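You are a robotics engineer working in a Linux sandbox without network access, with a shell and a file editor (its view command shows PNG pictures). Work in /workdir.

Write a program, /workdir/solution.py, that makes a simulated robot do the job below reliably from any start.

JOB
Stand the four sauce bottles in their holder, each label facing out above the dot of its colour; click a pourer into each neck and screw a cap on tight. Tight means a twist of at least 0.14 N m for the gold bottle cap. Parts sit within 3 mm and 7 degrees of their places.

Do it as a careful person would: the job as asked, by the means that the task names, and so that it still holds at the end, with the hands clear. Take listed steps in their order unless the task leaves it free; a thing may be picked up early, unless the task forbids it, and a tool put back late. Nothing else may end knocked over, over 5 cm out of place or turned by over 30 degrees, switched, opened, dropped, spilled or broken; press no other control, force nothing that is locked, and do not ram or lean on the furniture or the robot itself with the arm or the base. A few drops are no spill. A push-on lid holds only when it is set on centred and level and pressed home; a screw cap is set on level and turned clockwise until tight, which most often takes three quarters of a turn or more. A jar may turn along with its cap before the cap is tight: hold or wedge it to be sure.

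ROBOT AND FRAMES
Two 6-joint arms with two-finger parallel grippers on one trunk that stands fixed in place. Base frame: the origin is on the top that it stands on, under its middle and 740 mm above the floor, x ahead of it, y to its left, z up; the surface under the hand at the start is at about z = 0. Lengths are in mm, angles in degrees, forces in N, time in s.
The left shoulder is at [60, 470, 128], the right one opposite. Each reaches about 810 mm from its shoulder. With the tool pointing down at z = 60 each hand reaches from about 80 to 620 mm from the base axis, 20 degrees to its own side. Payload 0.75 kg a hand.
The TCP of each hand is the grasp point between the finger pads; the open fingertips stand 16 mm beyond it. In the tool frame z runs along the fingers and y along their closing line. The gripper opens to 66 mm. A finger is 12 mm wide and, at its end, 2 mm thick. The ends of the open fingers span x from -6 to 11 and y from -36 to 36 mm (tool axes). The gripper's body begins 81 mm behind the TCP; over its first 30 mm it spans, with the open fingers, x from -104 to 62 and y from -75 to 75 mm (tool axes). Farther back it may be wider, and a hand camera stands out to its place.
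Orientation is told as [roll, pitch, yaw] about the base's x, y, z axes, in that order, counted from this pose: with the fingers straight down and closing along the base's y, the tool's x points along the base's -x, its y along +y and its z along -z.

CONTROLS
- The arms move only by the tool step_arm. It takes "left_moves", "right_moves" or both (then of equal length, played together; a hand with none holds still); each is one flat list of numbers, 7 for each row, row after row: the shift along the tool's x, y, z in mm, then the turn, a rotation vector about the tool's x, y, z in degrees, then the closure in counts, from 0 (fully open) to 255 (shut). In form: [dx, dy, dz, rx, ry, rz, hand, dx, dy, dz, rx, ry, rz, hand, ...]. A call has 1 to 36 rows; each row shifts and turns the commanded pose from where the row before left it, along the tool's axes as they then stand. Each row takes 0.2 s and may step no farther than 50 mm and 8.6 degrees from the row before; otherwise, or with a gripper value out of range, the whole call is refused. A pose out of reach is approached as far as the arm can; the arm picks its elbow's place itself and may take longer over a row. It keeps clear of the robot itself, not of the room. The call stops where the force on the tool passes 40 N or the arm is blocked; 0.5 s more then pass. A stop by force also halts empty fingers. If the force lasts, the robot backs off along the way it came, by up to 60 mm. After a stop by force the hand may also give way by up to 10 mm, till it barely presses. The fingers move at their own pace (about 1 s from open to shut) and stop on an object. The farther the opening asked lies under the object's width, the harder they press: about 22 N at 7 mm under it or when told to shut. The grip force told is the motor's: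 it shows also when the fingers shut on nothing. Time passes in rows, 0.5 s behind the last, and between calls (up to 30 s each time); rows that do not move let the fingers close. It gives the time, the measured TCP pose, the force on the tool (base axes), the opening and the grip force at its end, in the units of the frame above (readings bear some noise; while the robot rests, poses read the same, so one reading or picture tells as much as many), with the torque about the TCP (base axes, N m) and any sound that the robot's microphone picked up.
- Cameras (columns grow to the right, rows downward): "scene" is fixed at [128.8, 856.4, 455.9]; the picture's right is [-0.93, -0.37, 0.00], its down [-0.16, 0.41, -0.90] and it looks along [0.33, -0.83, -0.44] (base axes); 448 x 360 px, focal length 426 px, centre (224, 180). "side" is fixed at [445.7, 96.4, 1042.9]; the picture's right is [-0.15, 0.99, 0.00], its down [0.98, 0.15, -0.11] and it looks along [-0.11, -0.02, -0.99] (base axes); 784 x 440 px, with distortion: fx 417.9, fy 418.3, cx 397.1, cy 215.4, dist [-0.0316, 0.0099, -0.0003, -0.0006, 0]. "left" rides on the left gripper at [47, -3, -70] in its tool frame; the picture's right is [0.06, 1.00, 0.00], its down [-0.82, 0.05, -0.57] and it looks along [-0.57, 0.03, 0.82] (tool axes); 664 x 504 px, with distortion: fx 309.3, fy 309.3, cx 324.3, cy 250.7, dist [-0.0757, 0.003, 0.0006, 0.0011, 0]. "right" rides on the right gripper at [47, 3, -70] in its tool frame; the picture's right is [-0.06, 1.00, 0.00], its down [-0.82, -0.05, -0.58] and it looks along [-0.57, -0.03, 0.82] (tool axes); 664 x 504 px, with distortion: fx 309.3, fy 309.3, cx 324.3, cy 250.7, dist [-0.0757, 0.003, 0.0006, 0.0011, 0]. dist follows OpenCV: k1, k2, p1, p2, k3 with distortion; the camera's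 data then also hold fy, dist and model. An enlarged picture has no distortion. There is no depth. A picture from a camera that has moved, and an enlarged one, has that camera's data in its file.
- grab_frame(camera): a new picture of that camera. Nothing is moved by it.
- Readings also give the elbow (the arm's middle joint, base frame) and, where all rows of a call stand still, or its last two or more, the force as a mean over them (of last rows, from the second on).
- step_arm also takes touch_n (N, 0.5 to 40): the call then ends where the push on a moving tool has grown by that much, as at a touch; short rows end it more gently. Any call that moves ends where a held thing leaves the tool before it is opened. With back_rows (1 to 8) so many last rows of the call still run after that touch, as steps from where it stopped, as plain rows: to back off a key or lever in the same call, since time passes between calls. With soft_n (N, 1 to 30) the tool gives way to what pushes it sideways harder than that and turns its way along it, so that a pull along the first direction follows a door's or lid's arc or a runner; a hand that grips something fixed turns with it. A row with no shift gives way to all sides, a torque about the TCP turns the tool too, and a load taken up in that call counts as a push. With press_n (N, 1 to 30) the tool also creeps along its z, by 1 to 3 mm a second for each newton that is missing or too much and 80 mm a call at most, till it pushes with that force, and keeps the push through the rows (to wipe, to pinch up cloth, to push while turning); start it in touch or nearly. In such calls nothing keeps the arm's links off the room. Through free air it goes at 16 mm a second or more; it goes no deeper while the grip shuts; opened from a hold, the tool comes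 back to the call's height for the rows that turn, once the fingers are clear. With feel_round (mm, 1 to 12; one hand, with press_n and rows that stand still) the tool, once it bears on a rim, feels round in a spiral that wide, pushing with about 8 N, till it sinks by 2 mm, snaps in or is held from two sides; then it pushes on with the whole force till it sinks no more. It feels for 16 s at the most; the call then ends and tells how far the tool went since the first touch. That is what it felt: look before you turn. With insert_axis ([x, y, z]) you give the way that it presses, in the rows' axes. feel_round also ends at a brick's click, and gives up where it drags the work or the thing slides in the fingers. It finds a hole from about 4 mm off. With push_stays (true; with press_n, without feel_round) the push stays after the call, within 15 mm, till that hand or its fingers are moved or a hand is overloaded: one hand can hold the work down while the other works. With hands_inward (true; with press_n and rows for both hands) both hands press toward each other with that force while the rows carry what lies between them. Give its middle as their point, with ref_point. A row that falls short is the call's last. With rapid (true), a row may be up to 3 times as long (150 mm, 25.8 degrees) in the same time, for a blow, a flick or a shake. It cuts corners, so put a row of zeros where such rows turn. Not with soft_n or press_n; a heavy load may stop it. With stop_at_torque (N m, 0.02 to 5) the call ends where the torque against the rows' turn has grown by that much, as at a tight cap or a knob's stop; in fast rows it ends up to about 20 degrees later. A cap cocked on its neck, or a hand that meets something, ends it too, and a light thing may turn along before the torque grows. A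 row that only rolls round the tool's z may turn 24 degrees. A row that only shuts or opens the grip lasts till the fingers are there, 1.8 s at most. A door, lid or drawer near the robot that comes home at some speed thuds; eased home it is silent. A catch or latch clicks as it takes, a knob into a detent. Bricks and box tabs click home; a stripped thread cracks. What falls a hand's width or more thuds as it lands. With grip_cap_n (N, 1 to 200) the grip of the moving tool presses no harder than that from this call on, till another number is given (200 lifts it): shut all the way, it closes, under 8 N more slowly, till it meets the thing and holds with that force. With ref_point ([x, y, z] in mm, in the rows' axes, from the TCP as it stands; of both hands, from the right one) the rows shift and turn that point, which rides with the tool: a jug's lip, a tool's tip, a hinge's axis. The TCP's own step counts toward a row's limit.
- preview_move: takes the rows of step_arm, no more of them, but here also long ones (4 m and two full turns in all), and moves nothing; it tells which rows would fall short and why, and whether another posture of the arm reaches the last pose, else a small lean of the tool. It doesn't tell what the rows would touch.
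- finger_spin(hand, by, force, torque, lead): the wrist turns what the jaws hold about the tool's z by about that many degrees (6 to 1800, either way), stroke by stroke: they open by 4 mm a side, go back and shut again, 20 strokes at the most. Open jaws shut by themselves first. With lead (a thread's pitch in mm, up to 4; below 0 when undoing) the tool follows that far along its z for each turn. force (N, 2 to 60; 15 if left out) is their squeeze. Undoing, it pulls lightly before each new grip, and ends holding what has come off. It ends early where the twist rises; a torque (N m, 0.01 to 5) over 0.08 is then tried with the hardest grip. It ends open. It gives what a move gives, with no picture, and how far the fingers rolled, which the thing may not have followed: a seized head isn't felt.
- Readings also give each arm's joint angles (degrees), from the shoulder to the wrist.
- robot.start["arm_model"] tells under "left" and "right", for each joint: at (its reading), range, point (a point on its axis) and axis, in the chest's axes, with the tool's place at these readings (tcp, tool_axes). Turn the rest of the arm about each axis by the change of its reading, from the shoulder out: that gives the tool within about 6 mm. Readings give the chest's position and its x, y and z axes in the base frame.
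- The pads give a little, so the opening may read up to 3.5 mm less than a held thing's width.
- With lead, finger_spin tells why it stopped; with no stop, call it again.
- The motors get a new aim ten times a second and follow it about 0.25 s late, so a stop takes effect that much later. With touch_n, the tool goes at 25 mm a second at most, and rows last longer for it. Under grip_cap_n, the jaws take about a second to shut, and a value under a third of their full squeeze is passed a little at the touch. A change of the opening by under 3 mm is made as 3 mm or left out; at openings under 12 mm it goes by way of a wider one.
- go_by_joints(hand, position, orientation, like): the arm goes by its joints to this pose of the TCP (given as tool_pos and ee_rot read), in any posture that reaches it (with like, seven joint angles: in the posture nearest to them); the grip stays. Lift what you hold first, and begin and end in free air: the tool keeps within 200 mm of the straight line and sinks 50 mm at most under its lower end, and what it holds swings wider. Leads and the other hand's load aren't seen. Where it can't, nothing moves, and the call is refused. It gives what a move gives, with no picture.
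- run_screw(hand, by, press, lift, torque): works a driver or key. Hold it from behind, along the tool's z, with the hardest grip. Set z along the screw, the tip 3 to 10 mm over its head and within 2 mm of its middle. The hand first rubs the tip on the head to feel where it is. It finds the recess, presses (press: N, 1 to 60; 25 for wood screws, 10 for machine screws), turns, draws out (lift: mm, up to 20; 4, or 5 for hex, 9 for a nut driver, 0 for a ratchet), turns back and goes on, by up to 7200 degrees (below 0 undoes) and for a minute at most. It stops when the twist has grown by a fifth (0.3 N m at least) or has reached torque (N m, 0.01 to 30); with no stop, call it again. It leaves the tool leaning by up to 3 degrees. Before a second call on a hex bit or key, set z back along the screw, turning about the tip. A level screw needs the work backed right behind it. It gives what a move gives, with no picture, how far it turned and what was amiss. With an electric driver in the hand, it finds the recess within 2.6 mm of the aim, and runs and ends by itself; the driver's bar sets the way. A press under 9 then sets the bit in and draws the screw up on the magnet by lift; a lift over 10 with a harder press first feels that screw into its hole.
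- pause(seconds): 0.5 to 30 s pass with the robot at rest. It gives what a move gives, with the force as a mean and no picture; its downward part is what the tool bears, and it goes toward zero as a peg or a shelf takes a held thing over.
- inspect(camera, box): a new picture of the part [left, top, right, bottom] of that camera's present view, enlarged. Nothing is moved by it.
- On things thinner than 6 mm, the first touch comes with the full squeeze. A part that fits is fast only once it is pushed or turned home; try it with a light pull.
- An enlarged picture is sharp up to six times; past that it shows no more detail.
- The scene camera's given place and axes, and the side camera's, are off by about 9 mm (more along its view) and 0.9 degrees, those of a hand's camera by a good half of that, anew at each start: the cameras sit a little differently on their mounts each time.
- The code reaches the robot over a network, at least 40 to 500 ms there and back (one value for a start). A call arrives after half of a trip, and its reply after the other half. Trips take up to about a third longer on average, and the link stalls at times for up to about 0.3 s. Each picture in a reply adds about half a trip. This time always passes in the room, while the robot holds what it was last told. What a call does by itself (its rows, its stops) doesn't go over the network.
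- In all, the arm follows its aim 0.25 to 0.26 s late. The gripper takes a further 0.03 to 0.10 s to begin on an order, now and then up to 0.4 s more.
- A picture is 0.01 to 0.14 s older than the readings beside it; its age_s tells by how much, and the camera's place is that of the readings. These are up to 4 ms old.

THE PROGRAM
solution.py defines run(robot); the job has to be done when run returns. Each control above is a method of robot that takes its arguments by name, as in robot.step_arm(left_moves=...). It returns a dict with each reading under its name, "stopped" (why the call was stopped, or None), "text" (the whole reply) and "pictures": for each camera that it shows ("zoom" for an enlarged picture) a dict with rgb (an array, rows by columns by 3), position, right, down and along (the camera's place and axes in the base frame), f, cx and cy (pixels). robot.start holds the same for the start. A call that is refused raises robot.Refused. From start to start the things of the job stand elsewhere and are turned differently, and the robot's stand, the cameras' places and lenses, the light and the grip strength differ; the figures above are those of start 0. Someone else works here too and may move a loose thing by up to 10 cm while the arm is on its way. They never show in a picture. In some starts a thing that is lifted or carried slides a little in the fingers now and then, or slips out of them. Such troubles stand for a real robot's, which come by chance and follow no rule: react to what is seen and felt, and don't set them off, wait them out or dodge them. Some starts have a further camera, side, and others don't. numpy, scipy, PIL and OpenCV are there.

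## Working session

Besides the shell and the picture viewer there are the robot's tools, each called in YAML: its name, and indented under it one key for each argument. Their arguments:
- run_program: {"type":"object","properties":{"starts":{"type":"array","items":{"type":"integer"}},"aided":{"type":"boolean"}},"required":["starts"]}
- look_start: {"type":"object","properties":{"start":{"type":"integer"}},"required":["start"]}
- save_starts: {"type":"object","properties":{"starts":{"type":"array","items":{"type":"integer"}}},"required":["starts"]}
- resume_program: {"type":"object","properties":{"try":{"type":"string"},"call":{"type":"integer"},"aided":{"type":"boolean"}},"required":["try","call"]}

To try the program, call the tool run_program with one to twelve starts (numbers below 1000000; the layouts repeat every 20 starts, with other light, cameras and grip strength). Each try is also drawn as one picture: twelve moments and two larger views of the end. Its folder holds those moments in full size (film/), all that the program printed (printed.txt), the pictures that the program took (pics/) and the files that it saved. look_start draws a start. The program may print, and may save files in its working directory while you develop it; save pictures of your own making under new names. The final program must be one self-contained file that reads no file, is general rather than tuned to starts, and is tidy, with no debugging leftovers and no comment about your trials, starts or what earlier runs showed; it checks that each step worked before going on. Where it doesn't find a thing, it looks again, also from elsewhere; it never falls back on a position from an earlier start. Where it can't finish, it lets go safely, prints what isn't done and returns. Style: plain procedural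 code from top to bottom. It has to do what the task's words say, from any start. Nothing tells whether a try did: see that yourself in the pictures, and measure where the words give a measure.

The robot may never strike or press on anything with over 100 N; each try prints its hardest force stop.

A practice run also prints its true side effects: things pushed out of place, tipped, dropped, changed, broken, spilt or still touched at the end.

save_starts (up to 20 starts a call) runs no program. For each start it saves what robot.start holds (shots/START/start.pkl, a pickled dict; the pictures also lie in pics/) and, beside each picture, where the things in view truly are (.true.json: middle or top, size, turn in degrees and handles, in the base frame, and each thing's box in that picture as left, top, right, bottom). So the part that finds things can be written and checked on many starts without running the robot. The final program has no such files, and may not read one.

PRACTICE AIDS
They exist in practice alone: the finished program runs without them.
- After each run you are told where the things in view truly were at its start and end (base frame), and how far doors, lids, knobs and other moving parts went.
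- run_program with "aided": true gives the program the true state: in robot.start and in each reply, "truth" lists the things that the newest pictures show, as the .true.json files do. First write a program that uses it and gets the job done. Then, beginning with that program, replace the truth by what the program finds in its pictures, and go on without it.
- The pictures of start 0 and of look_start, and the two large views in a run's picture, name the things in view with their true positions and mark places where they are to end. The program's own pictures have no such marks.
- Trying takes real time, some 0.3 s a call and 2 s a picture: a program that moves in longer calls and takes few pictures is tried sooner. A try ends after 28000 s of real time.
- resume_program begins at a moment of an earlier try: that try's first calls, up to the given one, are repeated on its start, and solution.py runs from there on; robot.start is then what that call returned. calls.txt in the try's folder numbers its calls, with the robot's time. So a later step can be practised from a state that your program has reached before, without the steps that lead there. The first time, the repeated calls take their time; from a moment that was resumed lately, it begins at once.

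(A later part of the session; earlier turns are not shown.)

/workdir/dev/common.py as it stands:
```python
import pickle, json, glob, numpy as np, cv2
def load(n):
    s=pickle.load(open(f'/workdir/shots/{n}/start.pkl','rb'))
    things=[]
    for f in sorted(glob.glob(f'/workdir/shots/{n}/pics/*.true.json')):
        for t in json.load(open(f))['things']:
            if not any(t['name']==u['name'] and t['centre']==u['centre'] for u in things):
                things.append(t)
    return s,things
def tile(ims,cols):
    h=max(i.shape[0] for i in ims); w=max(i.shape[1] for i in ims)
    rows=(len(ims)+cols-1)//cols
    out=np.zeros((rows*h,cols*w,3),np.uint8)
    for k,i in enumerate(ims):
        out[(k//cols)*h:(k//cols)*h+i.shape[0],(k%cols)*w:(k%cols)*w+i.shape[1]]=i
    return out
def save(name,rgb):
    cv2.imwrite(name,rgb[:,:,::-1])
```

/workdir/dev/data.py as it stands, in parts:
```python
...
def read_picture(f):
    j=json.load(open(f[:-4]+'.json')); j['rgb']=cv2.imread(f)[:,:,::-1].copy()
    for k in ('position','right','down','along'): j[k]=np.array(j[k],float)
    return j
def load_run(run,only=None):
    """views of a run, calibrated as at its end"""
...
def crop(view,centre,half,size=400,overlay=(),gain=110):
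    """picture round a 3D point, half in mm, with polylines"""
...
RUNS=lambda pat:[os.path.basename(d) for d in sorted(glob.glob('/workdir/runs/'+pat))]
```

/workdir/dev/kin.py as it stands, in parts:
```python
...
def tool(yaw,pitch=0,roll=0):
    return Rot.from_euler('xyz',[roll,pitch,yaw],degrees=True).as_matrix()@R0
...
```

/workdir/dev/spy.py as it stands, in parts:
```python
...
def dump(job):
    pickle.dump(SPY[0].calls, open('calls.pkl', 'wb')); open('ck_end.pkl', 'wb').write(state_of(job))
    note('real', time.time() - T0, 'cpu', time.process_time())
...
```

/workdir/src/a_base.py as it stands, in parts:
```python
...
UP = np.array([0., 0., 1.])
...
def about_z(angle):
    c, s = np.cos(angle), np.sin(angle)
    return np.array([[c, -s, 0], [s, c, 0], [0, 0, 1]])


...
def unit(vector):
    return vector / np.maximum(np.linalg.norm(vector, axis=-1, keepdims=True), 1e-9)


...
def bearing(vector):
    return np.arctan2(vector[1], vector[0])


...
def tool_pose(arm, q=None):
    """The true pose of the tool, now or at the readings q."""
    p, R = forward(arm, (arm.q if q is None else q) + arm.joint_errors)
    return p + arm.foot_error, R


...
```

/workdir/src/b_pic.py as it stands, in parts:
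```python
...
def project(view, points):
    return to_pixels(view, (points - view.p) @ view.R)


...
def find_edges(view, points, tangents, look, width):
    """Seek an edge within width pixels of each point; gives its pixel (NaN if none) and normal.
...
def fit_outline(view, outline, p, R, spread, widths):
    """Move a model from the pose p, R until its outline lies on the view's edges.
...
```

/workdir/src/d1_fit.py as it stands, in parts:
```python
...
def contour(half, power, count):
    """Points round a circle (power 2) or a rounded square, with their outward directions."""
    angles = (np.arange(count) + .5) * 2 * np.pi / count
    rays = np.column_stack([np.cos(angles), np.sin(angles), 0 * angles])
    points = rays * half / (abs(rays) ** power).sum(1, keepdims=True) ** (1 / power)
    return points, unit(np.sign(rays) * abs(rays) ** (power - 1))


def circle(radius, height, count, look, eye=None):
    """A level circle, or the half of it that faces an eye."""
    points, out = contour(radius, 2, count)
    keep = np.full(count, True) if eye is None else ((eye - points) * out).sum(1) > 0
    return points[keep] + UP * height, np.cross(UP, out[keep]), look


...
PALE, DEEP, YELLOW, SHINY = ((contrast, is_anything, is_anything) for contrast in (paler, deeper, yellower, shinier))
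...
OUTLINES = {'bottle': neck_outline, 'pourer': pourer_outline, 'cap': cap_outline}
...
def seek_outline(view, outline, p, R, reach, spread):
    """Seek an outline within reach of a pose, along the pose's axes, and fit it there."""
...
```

View /workdir/view/a.png

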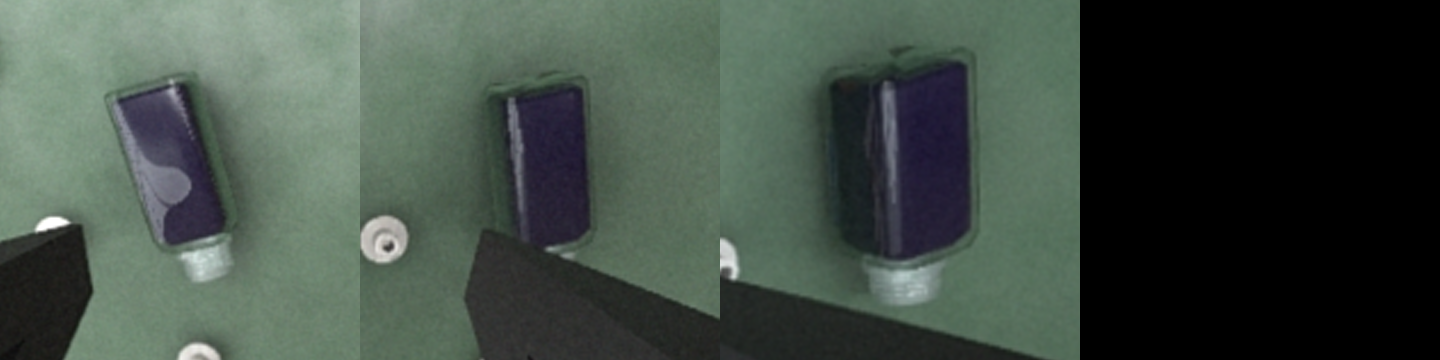

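```bash
cd /workdir && sed -n 1,46p runs/018_start15/say.txt | cut -c1-330; echo ------; sed -n 158,175p runs/018_start11/say.txt | cut -c1-420; echo -----;  sed -n 136,158p runs/018_start24/say.txt | cut -c1-260
```

```text
45 survey [431.36 -30.55   0.  ] 93.20 shift [4.36 2.45 0.  ]
45 stock p(0,0) s(60,470) s(60,-470) h(431,-31) l(552,14) b(355,316) b(225,2) b(286,173) b(188,-163) p(299,64) p(541,281) p(590,403) p(457,278) c(511,0) c(523,-312) c(341,-187) c(287,-322)
48 dots 273.20 [0 1 2 3]
48 == done [0 0 0 0] clock 109.80
48 PICK holder right [431.36 -30.55   0.  ] lean 0 cost 6
50   locate holder [431.51 -30.12   0.45] [231 0.85] err [0.1 0.4 0.5] tilt 0 dyaw 0
52   locate holder [431.2  -30.32   0.46] [136 0.51] err [-0.2  0.2  0.5] tilt 0 dyaw 0
53   trim [-0.86 -0.43 -0.48] 0
54   closed 29.30 21.30
61   let go at [375.98  -7.22  -0.65] [15.40 18.30 1.10]
65   locate holder [375.52  -6.99   0.42] [224 0.82] err [-0.8 -0.4  0.4] tilt 0 dyaw 1
65 == done [0 0 0 0] clock 145.70
70 label [355.77 315.93   0.  ] [ 0.6 -0.6 -0.6 -0.6] [1.36 0.19] err [-1.6  0.5  0. ] tilt 0 dyaw 2
75 label [224.02   2.17   0.  ] [ 0.32 -0.6  -0.6  -0.6 ] [ 0.37 -1.51] err [-0.3 -0.3  0. ] tilt 0 dyaw 0
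77 label [284.51 173.89   0.  ] [ 0.57  0.    0.   -0.6 ] [-0.22  0.7 ] err [-1.8  1.4  0. ] tilt 0 dyaw 0
79 label [ 185.9  -164.53    0.  ] [ 0.6 -0.6  0.   0. ] [ 0.51 -0.14] err [ 0.5 -3.   0. ] tilt 0 dyaw 0
79 PICK bottle left [355.77 315.93   0.  ] lean 0 cost 3
82   locate bottle [355.34 315.44   0.  ] 0.95 err [-2. -0.  0.] tilt 0 dyaw 0
84   locate bottle [355.29 315.62   1.21] 0.93 err [-2.1  0.2  1.2] tilt 0 dyaw 1
85   trim [-0.53 -0.94  0.07] 0
86   closed 42.70 20.70
89   in hand [ 1.16  0.31 66.06] lean 1.1 0.68 w 42.70 at [295.19  13.69 152.42] err [ 1.8 -1.8  3.4] tilt 0 dyaw 1
89   locate holder [375.97  -7.6    1.18] [76 0.28] err [-0.4 -1.1  1.2] tilt 0 dyaw 1
92   in hand [ 1.    0.34 66.07] lean 0.8 0.71 w 42.70 at [368.44  29.68  41.59] err [0.1 0.2 1.6] tilt 1 dyaw 1
94   trim [-0.78  0.3   4.47] 2
96   in hand [ 0.97  0.34 66.06] lean 0.2 0.69 w 42.70 at [369.79  28.92  11.4 ] err [ 0.4 -0.5  1.4] tilt 1 dyaw 1
96   let go at [369.79  28.92  11.4 ] None
100   locate bottle [370.09  30.36  11.18] 0.95 err [ 0.7 -0.1  1.2] tilt 0 dyaw 1
102 label [370.21  30.23  11.18] [ 0.83  0.    0.   -0.6 ] [1.22 0.15] err [ 0.9 -0.2  1.2] tilt 0 dyaw 1
102 == done [0 1 0 0] clock 229.10
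102 PICK bottle right [224.02   2.17   0.  ] lean 0 cost 4
105   locate bottle [224.19   1.34   0.  ] 0.88 err [-0.2 -1.1  0. ] tilt 0 dyaw 0
107   locate bottle [223.52   1.13   2.78] 0.92 err [-0.8 -1.3  2.8] tilt 0 dyaw 0
108   trim [0.07 0.62 1.53] 0
109   closed 42.70 21.00
112   in hand [ 6.38  0.13 63.59] lean 0.9 0.52 w 42.70 at [306.51 -53.16 147.53] err [0.2 2.4 2.5] tilt 1 dyaw 1
112   locate holder [376.02  -7.22  -0.55] [79 0.29] err [-0.3 -0.7 -0.6] tilt 0 dyaw 1
116   in hand [ 6.98  0.15 63.52] lean 0.4 0.48 w 42.70 at [381.95 -44.48  41.7 ] err [-0.4  3.1  2.7] tilt 1 dyaw -0
116   trim [-0.28  0.7   1.75] 0
118   in hand [12.63  0.06 65.74] lean 2.4 0.37 w 42.70 at [379.5  -26.67  25.  ] err [-0.9 10.9  3. ] tilt 14 dyaw 1
119   step {'press_n': 14, 'feel_round': 4} roll 136 foot [378.02 -14.18   9.88] tq -0.03 w 42.70 the right tool went since the first touch: [-1.8, 11.1, -15.1] | stopped in row 10 (right hand): it sank and bears again, or is held from two sides; the commanded pose is now the measured one
120   in hand [12.63  0.06 65.74] lean 3.4 0.13 w 42.70 at [378.02 -14.18   9.88] err [-0.3 10.4 -0.1] tilt 37 dyaw 2
120   let go at [378.02 -14.18   9.88] None
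124 TROUBLE a bottle is not where it was None None
124 == done [0 1 0 0] clock 278.80
150 stock p(0,0) s(60,470) s(60,-470) h(376,-7) l(552,14) b(370,30) b(381,-44) b(284,171) b(187,-163) p(457,278) p(299,64) p(541,281) p(590,402) c(511,0) c(522,-312) c(341,-186) c(287,-322)
------
301   in hand [ 0.8   0.07 31.08] lean 0.3 0.77 w 12.10 at [237.71  48.57  37.98] err [1.8 1.  1. ] tilt 1
302   let go at [239.58  49.55   2.92] [1.10 -2.30 4.90]
305 == done [2 2 2 1] clock 647.50
305 PICK pourer right [239.58  49.55   0.  ] lean 0 cost 3
308   locate pourer [239.04  48.88   0.  ] 1.00 err [1.1 1.3 0. ] tilt 0
310   locate pourer [238.79  48.79   1.71] 1.00 err [0.9 1.2 1.7] tilt 0
313   trim [-0.    0.84  0.09] 2
314   closed 12.10 33.00
317   in hand [ 2.96  0.09 28.7 ] lean 0.9 0.43 w 12.10 at [175.03 -72.08 149.25] err [1.1 1.4 2.2] tilt 2
317   locate bottle [187.04 -54.18  10.95] 0.96 err [0.1 1.3 0.9] tilt 0 dyaw -0
320   in hand [10.62  1.39 37.33] lean 0.2 0.52 w 12.10 at [191.87 -47.01 111.56] err [ 7.   7.4 -6.4] tilt 1
321   trim [0.21 0.35 0.67] 1
322   step {'press_n': 20, 'feel_round': 3} roll -160 foot [185.23 -50.49 104.2 ] tq 0.07 w 12.00 the right tool went since the first touch: [-1.0, 0.0, -3.3]
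323   step {'press_n': 28, 'feel_round': 3} roll -161 foot [185.12 -49.49 103.63] tq -0.08 w 12.00 the right tool went since the first touch: [0.3, 0.3, -0.5]
323   let go at [185.12 -49.49 103.63] [1.30 10.80 19.90]
326 TROUBLE a pourer is not where it was 0.39 [24 0.43]
326 == done [2 2 2 1] clock 717.80
353 stock p(0,0) s(60,470) s(60,-470) h(297,-74) l(501,-61) b(334,-82) b(187,-55) b(261,-69) b(406,-96) p(185,-50) p(406,-96) p(260,-68) p(334,-83) c(268,-305) c(251,-239) c(328,-173) c(146,-253)
-----
324   trim [-0.17  0.44  1.2 ] 4
325   closed 12.20 22.80
328   in hand [ 2.5  0.  30. ] lean 0.9 0.36 w 12.20 at [316.89 -91.22 147.44] err [ 0.9  0.7 -0.6] tilt 2
328   locate bottle [330.58 -74.2   10.57] 0.92 err [0.6 0.7 0.6] tilt 0 dyaw 0
331   in hand [ 2.5  0.  30. ] lean 0.4 0.27 w 12.20 at [334.24 -76.54 118.69] err [ 0.2  1.4 -0.3] tilt 2
332   trim [-0.6  -0.28  1.46] 1
333   step {'press_n': 20, 'feel_round': 3} roll -161 foot [332.04 -72.58 104.15] tq 0.03 w 12.20 the right tool went since the first touch: [0.3, -0.3, -1.4] | heard: snap | stopped in row 10 (right hand): it sank and bears again, or is held from two sides; t
333   let go at [332.04 -72.58 104.15] [3.90 4.70 4.10]
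336   locate pourer [330.09 -73.67 105.61] 0.85 err [0.1 1.2 0.6] tilt 0
336 == done [2 1 2 2] clock 734.60
336 PICK pourer left [433.91 288.09   0.  ] lean 21 cost 2
340   locate pourer [433.48 288.3    0.  ] 1.00 err [-2.5  2.2  0. ] tilt 0
342   locate pourer [433.17 287.96   0.16] 1.00 err [-2.8  1.9  0.2] tilt 0
343   trim [0.97 0.56 0.81] 0
344   closed 12.20 22.60
344 SET DOWN [420. -55.   0.]
347   in hand [-5.62 -0.01 27.16] lean 0.4 0.53 w 12.20 at [418.88 -52.86  35.72] err [-0.1  2.   1.7] tilt 1
348   let go at [417.96 -56.15   1.06] [0.40 2.30 8.30]
351 == done [2 1 2 2] clock 782.90
351 PICK pourer right [417.96 -56.15   0.  ] lean 0 cost 5
354 TROUBLE a pourer is not where it was 0.32 [11 0.20]
354 == done [2 1 2 2] clock 792.10
381 stock p(0,0) s(60,470) s(60,-470) h(263,12) l(507,23) b(239,41) b(285,-17) b(330,-74) b(192,100) p(239,41) p(330,-74) p(192,101) p(420,-57) c(392,-227) c(303,-207) c(210,-189) c(94,-319)
```

```bash
cd /workdir && python3 dev/stats.py '01[68]_*' | cut -c1-200
```

```text
confirm tq             n=131 med 0.35 | 0.01@9:107 0.02@9:142 0.03@0:484 | 0.64@18:335 0.68@6:476 0.71@11:480
feel bottle            n=5 med 2.76 | 2.39@12:123 2.42@11:139 2.76@10:107 | 2.76@10:107 4.26@9:270 11.24@15:119
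feel pourer            n=87 med 1.12 | 0.00@7:246 0.10@1:292 0.10@4:301 | 4.96@26:333 5.00@3:280 6.77@24:297
grasp                  n=658 med 32.45 | 20.20@26:181 20.60@26:442 20.70@15:219 | 33.70@11:540 33.70@18:325 33.80@13:342
hand score bottle      n=350 med 0.64 | 0.13@14:170 0.13@15:120 0.30@17:133 | 0.82@0:94 0.87@24:126 0.88@13:175
hand score cap         n=212 med 0.75 | 0.27@14:538 0.30@14:341 0.31@14:401 | 0.92@12:427 0.93@0:354 0.94@0:351
hand score pourer      n=214 med 0.55 | 0.27@24:331 0.35@19:206 0.36@24:328 | 0.77@11:301 0.78@7:227 0.78@26:314
hand x bottle          n=136 med 2.23 | -12.22@24:126 -11.33@4:159 -10.85@8:155 | 15.54@24:161 15.80@4:196 41.52@0:122
hand x cap             n=127 med 0.96 | -4.85@12:427 -4.50@2:474 -4.03@18:352 | 5.49@5:340 8.19@15:239 9.99@10:375
hand x pourer          n=125 med 3.54 | -5.62@24:347 -4.75@18:266 -4.02@4:352 | 7.26@2:277 10.44@4:314 12.58@24:310
hand z bottle          n=136 med 66.06 | 57.99@0:122 61.81@12:113 61.86@17:123 | 71.89@37:120 74.34@2:120 76.90@13:175
hand z cap             n=127 med 28.04 | 20.23@5:340 24.01@6:620 24.02@6:534 | 32.23@26:378 32.33@0:287 40.82@11:544
hand z pourer          n=125 med 27.41 | 23.65@11:230 24.18@6:269 24.80@6:324 | 31.08@11:301 32.02@7:276 32.61@3:276
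hand zerr bottle       n=350 med 0.70 | -2.00@37:185 -2.00@37:83 -1.90@13:153 | 3.90@26:132 5.00@17:133 7.70@17:123
hand zerr cap          n=212 med 0.60 | -2.10@14:538 -1.90@1:440 -1.90@7:470 | 4.40@5:405 5.00@5:475 5.10@11:544
hand zerr pourer       n=214 med 3.00 | -6.40@11:320 -5.80@9:328 -3.00@5:275 | 5.10@24:310 5.30@26:314 5.60@26:347
holder count           n=139 med 95.00 | 54.00@9:260 55.00@4:75 56.00@5:187 | 241.00@16:79 241.00@36:48 259.00@12:50
picks                  n=429 med 1.00 | 1.00@0:110 1.00@0:126 1.00@0:150 | 1.00@9:569 1.00@9:76 1.00@9:99
score bottle loose     n=279 med 0.93 | 0.54@0:115 0.63@17:101 0.64@37:155 | 1.00@12:104 1.00@12:106 1.00@37:178
score bottle seated    n=175 med 0.93 | 0.28@15:180 0.57@14:264 0.64@14:247 | 0.99@18:245 1.00@2:229 1.00@8:109
score cap loose        n=266 med 0.92 | 0.61@5:333 0.62@14:532 0.68@14:277 | 1.00@4:644 1.00@15:232 1.00@18:344
score cap seated       n=333 med 0.80 | 0.58@10:474 0.58@18:536 0.59@3:430 | 0.92@19:268 0.92@9:615 0.93@8:479
score pourer loose     n=256 med 1.00 | 0.88@4:309 0.88@24:305 0.89@36:337 | 1.00@9:320 1.00@9:337 1.00@9:339
score pourer seated    n=163 med 0.96 | 0.50@14:458 0.58@14:271 0.59@14:355 | 1.00@37:251 1.00@37:448 1.00@37:513
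snap                   n=92 med 1.00 | 0.00@10:107 0.00@11:139 0.00@11:322 | 1.00@9:312 1.00@9:331 1.00@9:353
tilt bottle            n=350 med 1.00 | 0.00@0:143 0.00@0:184 0.00@1:121 | 4.00@16:120 14.00@15:118 37.00@15:120
tilt cap               n=212 med 1.00 | 0.00@0:337 0.00@0:399 0.00@0:503 | 3.00@4:527 3.00@15:256 3.00@26:381
tilt pourer            n=214 med 1.00 | 0.00@0:199 0.00@0:238 0.00@1:237 | 2.00@24:331 2.00@9:288 4.00@7:189
trim xy                n=923 med 0.65 | 0.03@13:373 0.04@17:90 0.04@19:383 | 2.64@4:610 3.17@8:444 3.43@4:575
trim z                 n=923 med 0.28 | -25.14@4:645 -23.38@4:610 -23.06@4:575 | 4.80@9:267 4.93@17:177 4.95@36:97
width bottle           n=139 med 42.60 | 42.30@9:106 42.30@9:141 42.30@9:178 | 42.80@24:212 42.80@24:98 42.90@0:119
width cap              n=381 med 31.60 | 30.80@4:413 30.80@9:461 30.80@9:513 | 32.00@24:556 32.10@26:391 32.10@26:509
width holder           n=13 med 29.10 | 28.80@16:85 28.90@36:57 29.00@13:51 | 29.10@26:52 29.20@17:51 29.30@15:54
width pourer           n=125 med 12.10 | 11.70@13:217 11.90@17:274 11.90@17:289 | 12.30@26:325 12.30@26:344 12.30@26:358
zerr bottle loose      n=279 med 0.00 | -2.00@24:121 -1.80@11:65 -1.20@7:148 | 3.70@5:166 4.70@26:127 4.90@26:163
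zerr bottle seated     n=175 med -0.20 | -2.30@17:183 -2.30@37:174 -2.10@37:223 | 1.60@6:269 2.30@14:247 3.50@14:264
zerr cap loose         n=266 med 0.00 | -2.30@1:433 -2.30@11:444 -2.20@5:333 | 4.00@14:547 4.10@5:467 4.20@26:373
zerr cap seated        n=333 med -0.20 | -2.60@37:529 -2.50@0:323 -2.50@24:561 | 4.20@26:537 5.90@26:548 6.50@26:568
zerr pourer loose      n=256 med 0.00 | -2.40@18:260 -1.70@2:270 -1.50@18:274 | 4.50@3:288 5.60@26:272 5.60@26:307
zerr pourer seated     n=163 med 0.60 | -0.90@2:561 -0.80@19:259 -0.60@37:448 | 1.80@18:255 2.10@0:247 2.20@0:269/workdir/dev/stats.py:18: SyntaxWarning: invalid escape sequence '\S'
  m=re.search(r'in hand \[(.*?)\] lean '+num+' (\S+) w '+num+r' at \[(.*?)\] err \[(.*?)\] tilt (\S+)',l)
```

```bash
cd /workdir && cat > /tmp/v2.py <<'E'
exec(open('/workdir/dev/data.py').read())
def inhand(run,kind):
    out=[];k=None
    for l in open(f'/workdir/runs/{run}/say.txt'):
        m=re.search(r'PICK (\w+)',l)
        if m:k=m[1]
        m=re.search(r'^(\d+)   in hand \[(.*?)\] lean (\S+) (\S+) w',l)
        if m and k==kind: out.append((int(m[1]),np.array([float(x) for x in m[2].split()]),m[4]))
    return out
ims=[]
for run,kind,ns in (('018_start15','bottle',(92,112,116,118)),('018_start11','pourer',(317,320)),('018_start24','pourer',(328,331))):
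    job,V=load_run(run,only=ns); H={n:g for n,g,s in inhand(run,kind)}
    for v in V:
        p,R=tool_pose(v.arm,v.q); foot=p+R@H[v.n]
        t=min((t for t in v.truth if t.kind==kind),key=lambda t:np.linalg.norm(t.p-foot))
        ov=[(foot+a,(255,0,0)) for a,_,_ in OUTLINES[kind](v.p-foot)]
        ims.append(crop(v,foot+UP*(85 if kind=='bottle' else 12),40 if kind=='bottle' else 24,400,ov))
save('/workdir/view/a.png',tile(ims,4))
E
python3 /tmp/v2.py
```

```text
(no output)
```

View /workdir/view/a.png

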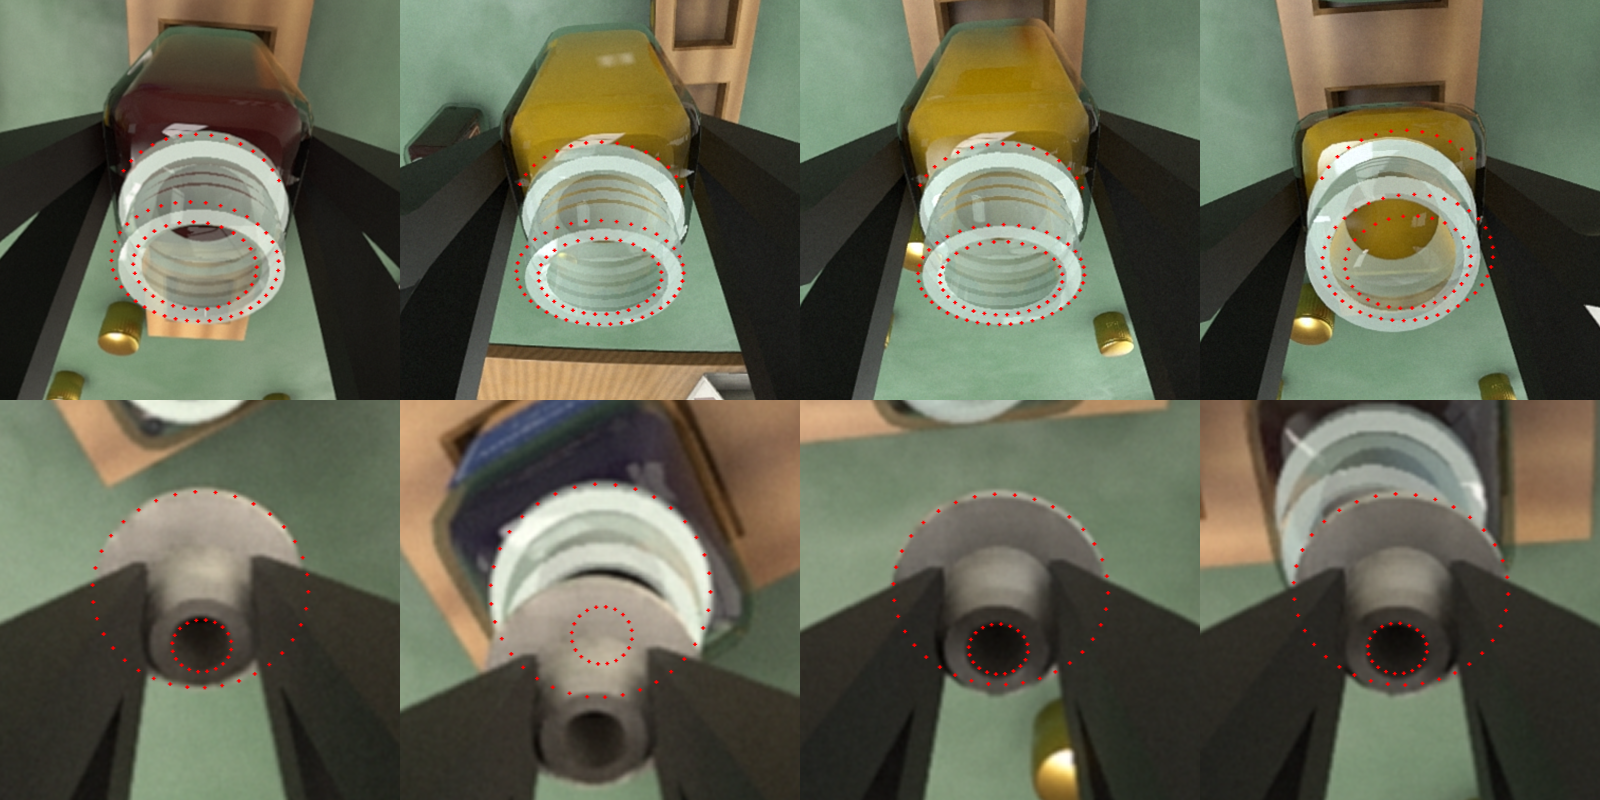

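```bash
cd /workdir && cat > dev/close.py <<'E'
# dataset of close views: in hand, and located things
exec(open('/workdir/dev/data.py').read())
def vec(s): return np.array([float(x) for x in s.split()])
def build(run):
    items=[];k=None;first=False;lean=0
    for l in open(f'/workdir/runs/{run}/say.txt'):
        m=re.search(r'PICK (\w+) .* lean (\d+)',l)
        if m:k=m[1];cnt=0;lean=int(m[2])
        m=re.search(r'^(\d+)   in hand \[(.*?)\] lean (\S+) (\S+) w',l)
        if m: items.append(Record(what='hand',n=int(m[1]),kind=k,grip=vec(m[2]),old=m[4],cnt=cnt,lean=lean)); cnt+=1
        m=re.search(r'^(\d+)   locate (bottle|pourer|cap) \[(.*?)\] (\S+)',l)
        if m: items.append(Record(what='locate',n=int(m[1]),kind=m[2],est=vec(m[3]),old=m[4]))
    job,V=load_run(run,only={i.n for i in items}); V={v.n:v for v in V}; out=[]
    for i in items:
        if i.n not in V: continue
        v=V[i.n]; i.tool=tool_pose(v.arm,v.q); i.run=run
        if i.what=='hand': i.est=i.tool[0]+i.tool[1]@i.grip
        T=[t for t in v.truth if t.kind==i.kind]
        if not T: continue
        t=min(T,key=lambda t:np.linalg.norm(t.p-i.est)); i.true=t.p; i.tilt=t.tilt; i.raw=t.raw
        raw=cv2.GaussianBlur(read_picture(v.file)['rgb'].astype('f4'),(0,0),.7)+8
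        i.gain=v.rgb[100,100]/raw[100,100]
        i.v=Record(**{k:x for k,x in vars(v).items() if k not in('rgb','truth')}); out.append(i)
    return out
def view_of(i):
    v=Record(**vars(i.v)); v.rgb=((cv2.GaussianBlur(cv2.imread(v.file)[:,:,::-1].astype('f4'),(0,0),.7)+8)*i.gain).astype('f4'); return v
def items(pats=('016_*','018_*')):
    out=[]
    for pat in pats:
        for run in RUNS(pat):
            f=f'/tmp/close_{run}.pkl'
            if not os.path.exists(f): pickle.dump(build(run),open(f,'wb'))
            out+=pickle.load(open(f,'rb'))
    return out
E
cat > /tmp/v3.py <<'E'
exec(open('/workdir/dev/close.py').read())
I=items(); print(len(I))
seen=set()
for i in I:
    if i.kind not in seen: seen.add(i.kind); print(i.raw)
E
time python3 /tmp/v3.py
```

```text
2248
{'name': 'raspberry sauce bottle', 'centre': [415.0, 331.0, 52.0], 'size': [43.0, 43.0, 104.0], 'yaw': 150.0, 'tilt': 0, 'foot_top_z': [0.0, 104.0]}
{'name': 'white pourer', 'centre': [203.0, 404.0, 12.0], 'size': [26.0, 26.0, 23.0], 'yaw': -167.0, 'tilt': 0, 'foot_top_z': [0.0, 23.0]}
{'name': 'gold bottle cap', 'centre': [474.0, 54.0, 16.0], 'size': [33.0, 33.0, 32.0], 'yaw': 38.0, 'tilt': 0, 'foot_top_z': [0.0, 32.0]}
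real	1m57.026s
user	1m42.584s
sys	0m13.567s
```

```bash
cd /workdir && cat > /tmp/v4.py <<'E'
exec(open('/workdir/dev/close.py').read())
I=items(); rng=np.random.default_rng(1); ims=[]
for kind,h,half in (('bottle',92,26),('pourer',14,17),('cap',20,26)):
    S=[i for i in I if i.what=='hand' and i.kind==kind and i.lean==0]
    for k in rng.choice(len(S),4):
        i=S[k]; ims.append(crop(i.v,i.est+UP*h,half,420))
save('/workdir/view/a.png',tile(ims,4))
E
python3 /tmp/v4.py
```

```text
(no output)
```

View /workdir/view/a.png

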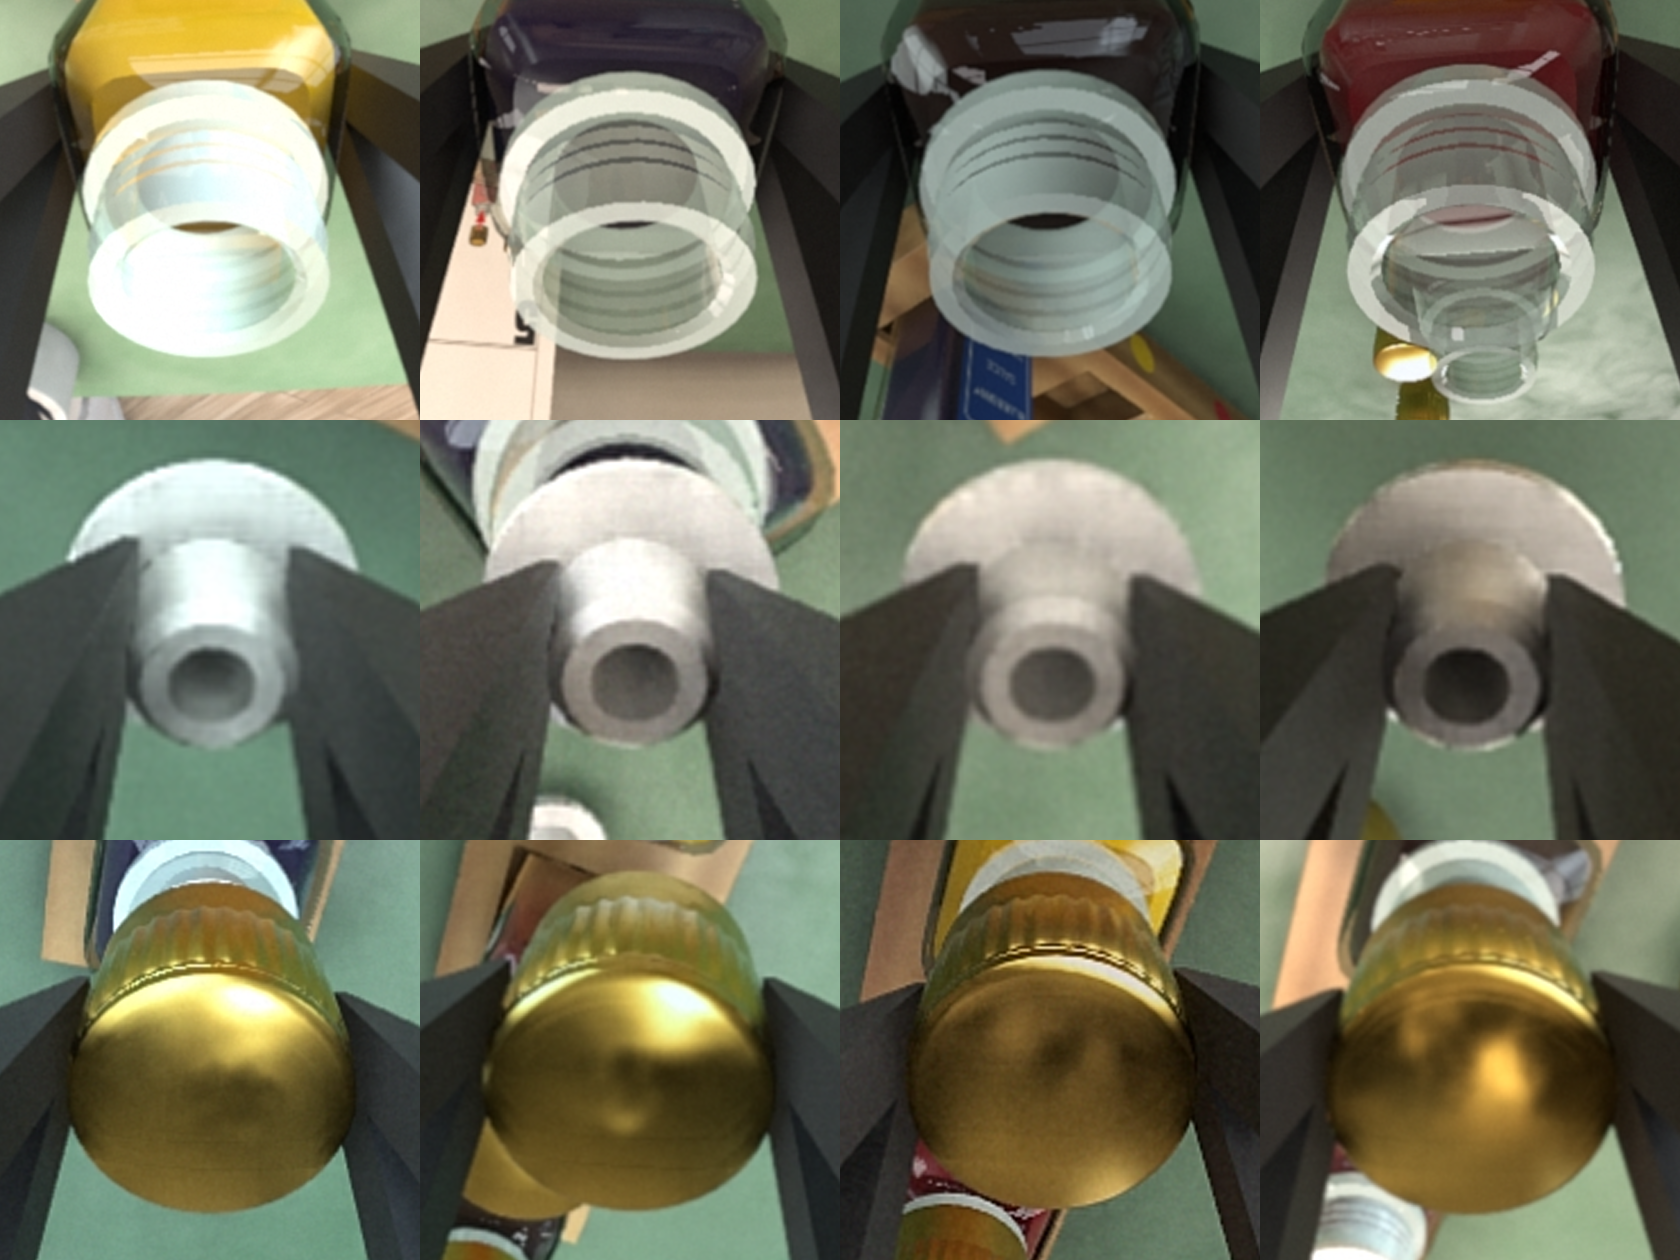

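```bash
cd /workdir && cat > /tmp/v4.py <<'E'
exec(open('/workdir/dev/close.py').read())
I=items(); rng=np.random.default_rng(1); ims=[]
S=[i for i in I if i.what=='hand' and i.kind=='bottle' and i.lean==0]
i=S[rng.choice(len(S),4)[3]]; print(i.run,i.n,i.v.file,i.old)
J=[j for j in I if j.run==i.run and abs(j.n-i.n)<14]
print([(j.n,j.what) for j in J])
save('/workdir/view/a.png',tile([cv2.imread(j.v.file)[:,:,::-1] for j in J][:6],3))
E
python3 /tmp/v4.py
```

```text
018_start37 203 /workdir/runs/018_start37/pics/238_right.png 0.68
[(192, 'locate'), (194, 'locate'), (199, 'hand'), (203, 'hand'), (207, 'hand'), (211, 'locate'), (216, 'locate')]
```

View /workdir/view/a.png

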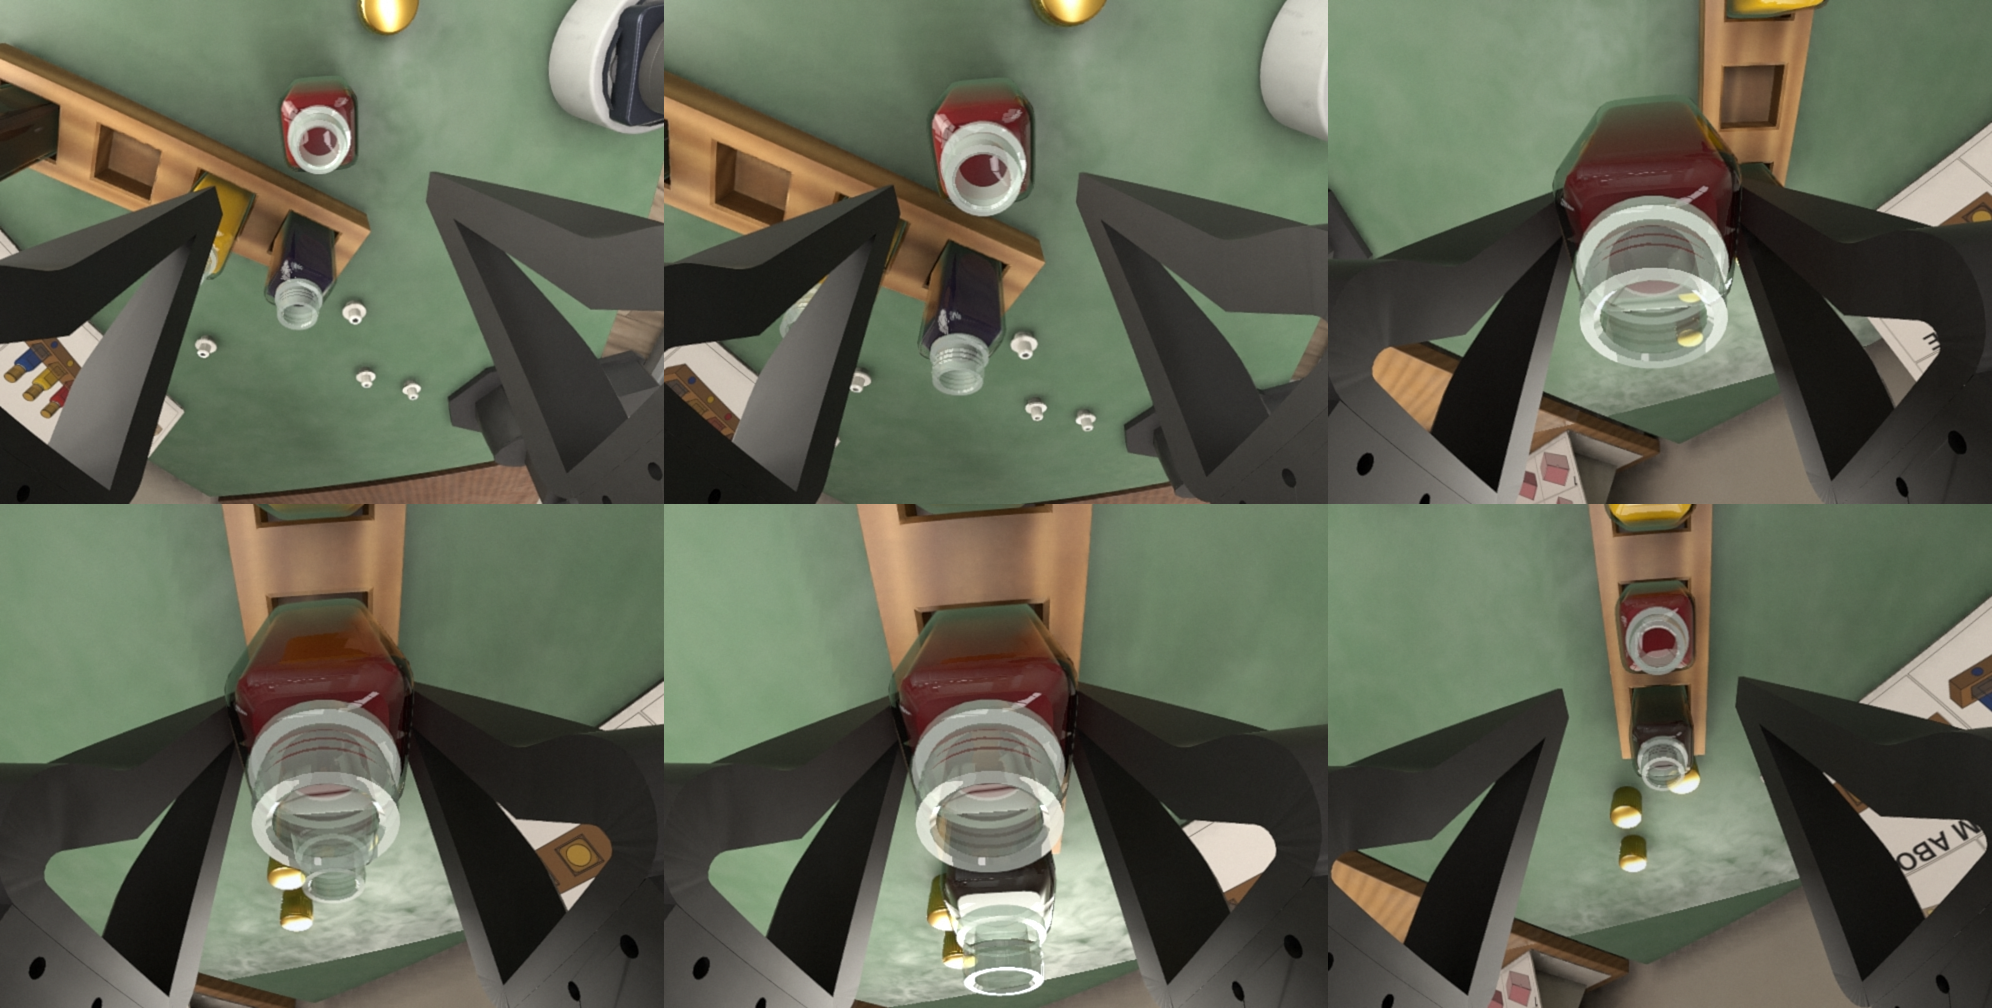

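```bash
cd /workdir && cat > dev/geo.py <<'E'
exec(open('/workdir/dev/close.py').read())
def shrunk(view, p, density=2.5):
    factor = density * np.linalg.norm(p - view.p) / view.f[0]
    if factor > .8: return view
    rgb = cv2.resize(view.rgb, None, fx=factor, fy=factor, interpolation=cv2.INTER_AREA)
    return Record(**{**vars(view), 'rgb': rgb, 'f': view.f * factor, 'centre': (view.centre + .5) * factor - .5})
def unlike(inner, outer):
    return np.linalg.norm(np.log(inner / outer) @ np.array([[1, 0, .15], [-1, -1, .15], [0, 1, .15]]), axis=-1) * 1.5
UNLIKE=(unlike,is_anything,is_anything)
def arc(r,h,n,look,eye,lo,hi=2):
    pts,out=contour(r,2,n); c=out@unit(eye*[1,1,0]); keep=(c>lo)&(c<hi)
    return pts[keep]+UP*h,np.cross(UP,out[keep]),look
def bundle(S,views,feats,G0,free,top,iters=3,tilt=.0):
    G=np.array(G0,float); poses=[None]*len(S)
    for it in range(iters):
        obs=[]
        for k,(i,v) in enumerate(zip(S,views)):
            outline=lambda eye:feats(G,eye)
            if poses[k] is None:
                f=seek_outline(v,outline,i.est,np.eye(3),(4,4,4) if i.what=='hand' else (1,1,0),[3,3,3 if i.what=='hand' else .01,0,0,0])
            else: f=fit_outline(v,outline,poses[k],np.eye(3),[3,3,3 if i.what=='hand' else .01,0,0,0],(3,2,2))
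            if not f: continue
            poses[k]=f.p; eye=v.p-f.p
            E=[find_edges(v,f.p+a,t,look,2) for a,t,look in feats(G,eye)]
            px=np.vstack([e[0] for e in E]); nm=np.vstack([e[1] for e in E]); ok=np.isfinite(px[:,0])
            def res(p,G): return ((project(v,p+np.vstack([a for a,_,_ in feats(G,eye)]))-px)*nm).sum(1)[ok]
            r=res(f.p,G); Jp=np.array([res(f.p+d,G)-r for d in np.eye(3)*1e-3]).T*1e3; Jg=np.array([res(f.p,G+d)-r for d in np.eye(len(G))*1e-5]).T*1e5
            w=1/np.sqrt(1+(r/.4)**2)
            obs.append((k,r*w,Jp*w[:,None],Jg*w[:,None],ok.mean()))
        A=np.diag([1e-3 if f else 1e12 for f in free]); b=np.zeros(len(G))
        for k,r,Jp,Jg,_ in obs:
            e=poses[k][2]-S[k].true[2]; wz=.25 if S[k].what=='hand' else 1
            Jp=np.vstack([Jp,[0,0,wz]]); Jg=np.vstack([Jg,np.zeros(len(G))]); r=np.r_[r,wz*np.clip(e,-5,5)]
            P=np.eye(len(r))-Jp@np.linalg.pinv(Jp); A=A+Jg.T@P@Jg; b=b+Jg.T@P@r
        G=G-np.linalg.solve(A,b)
        err=np.array([(poses[k]-S[k].true)@about_z(bearing(S[k].tool[1][:,0])) for k,*_ in obs])
        print(G,'rms %.2f seen %.2f'%(np.sqrt(np.mean(np.concatenate([o[1] for o in obs])**2)),np.mean([o[4] for o in obs])),'err',np.median(err,0),err.std(0),flush=True)
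    return G,poses
E
cat > /tmp/g1.py <<'E'
exec(open('/workdir/dev/geo.py').read())
I=items()
feats=lambda G,eye:[circle(G[0],104,40,PALE),circle(G[1],104,32,DEEP),arc(G[2],G[3],40,PALE,eye,.2),arc(G[2],G[4],40,PALE,eye,.5)]
S=[i for i in I if i.what=='hand' and i.kind=='bottle' and i.lean==0 and i.tilt<2][::3]
V=[shrunk(view_of(i),i.est+UP*100,3.5) for i in S]; print(len(S))
G,poses=bundle(S,V,feats,[12.3,9.6,15.7,89.5,86.5],[1,1,1,1,1],104,5)
ims=[]
for i,p in list(zip(S,poses))[::11][:8]:
    ims.append(crop(i.v,p+UP*94,24,400,[(p+a,(255,0,0)) for a,_,_ in feats(G,i.v.p-p)]))
save('/workdir/view/a.png',tile(ims,4))
S=[i for i in I if i.what=='locate' and i.kind=='bottle' and i.tilt<1 and np.linalg.norm(i.v.p-i.true-UP*104)<130][::3]
for i in S: i.est=np.r_[i.est[:2],i.true[2]]
V=[shrunk(view_of(i),i.est+UP*100,3.5) for i in S]; print(len(S))
feats=lambda G,eye:[circle(G[0],104,40,PALE),circle(G[1],104,32,DEEP),arc(G[2],G[3],40,PALE,eye,.2)]
bundle(S,V,feats,G[:4],[1,1,1,0],104,3)
E
time python3 /tmp/g1.py
```

```text
100
[12.8  10.   16.25 89.3  85.81] rms 0.29 seen 0.85 err [ 0.87 -0.04  1.53] [1.05 1.03 1.32]
[12.87 10.1  16.31 89.52 85.72] rms 0.29 seen 0.85 err [-0.47  0.04  0.39] [1.11 1.04 1.34]
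[12.85 10.13 16.26 89.69 85.76] rms 0.27 seen 0.85 err [-0.87  0.05  0.17] [1.05 1.04 1.3 ]
[12.85 10.2  16.24 89.76 85.78] rms 0.26 seen 0.86 err [-0.8   0.04  0.24] [1.   1.04 1.25]
[12.86 10.29 16.23 89.78 85.8 ] rms 0.25 seen 0.85 err [-0.76  0.04  0.2 ] [0.99 1.05 1.25]
48
[12.86 10.28 16.23 89.78] rms 0.28 seen 0.87 err [-0.31 -0.06  0.  ] [1.84 1.96 0.  ]
[12.86 10.28 16.23 89.78] rms 0.28 seen 0.86 err [-0.31 -0.03  0.  ] [1.84 1.97 0.  ]
[12.86 10.28 16.23 89.78] rms 0.28 seen 0.87 err [-0.31 -0.03  0.  ] [1.84 1.97 0.  ]
real	0m23.321s
user	0m23.110s
sys	0m0.557s
```

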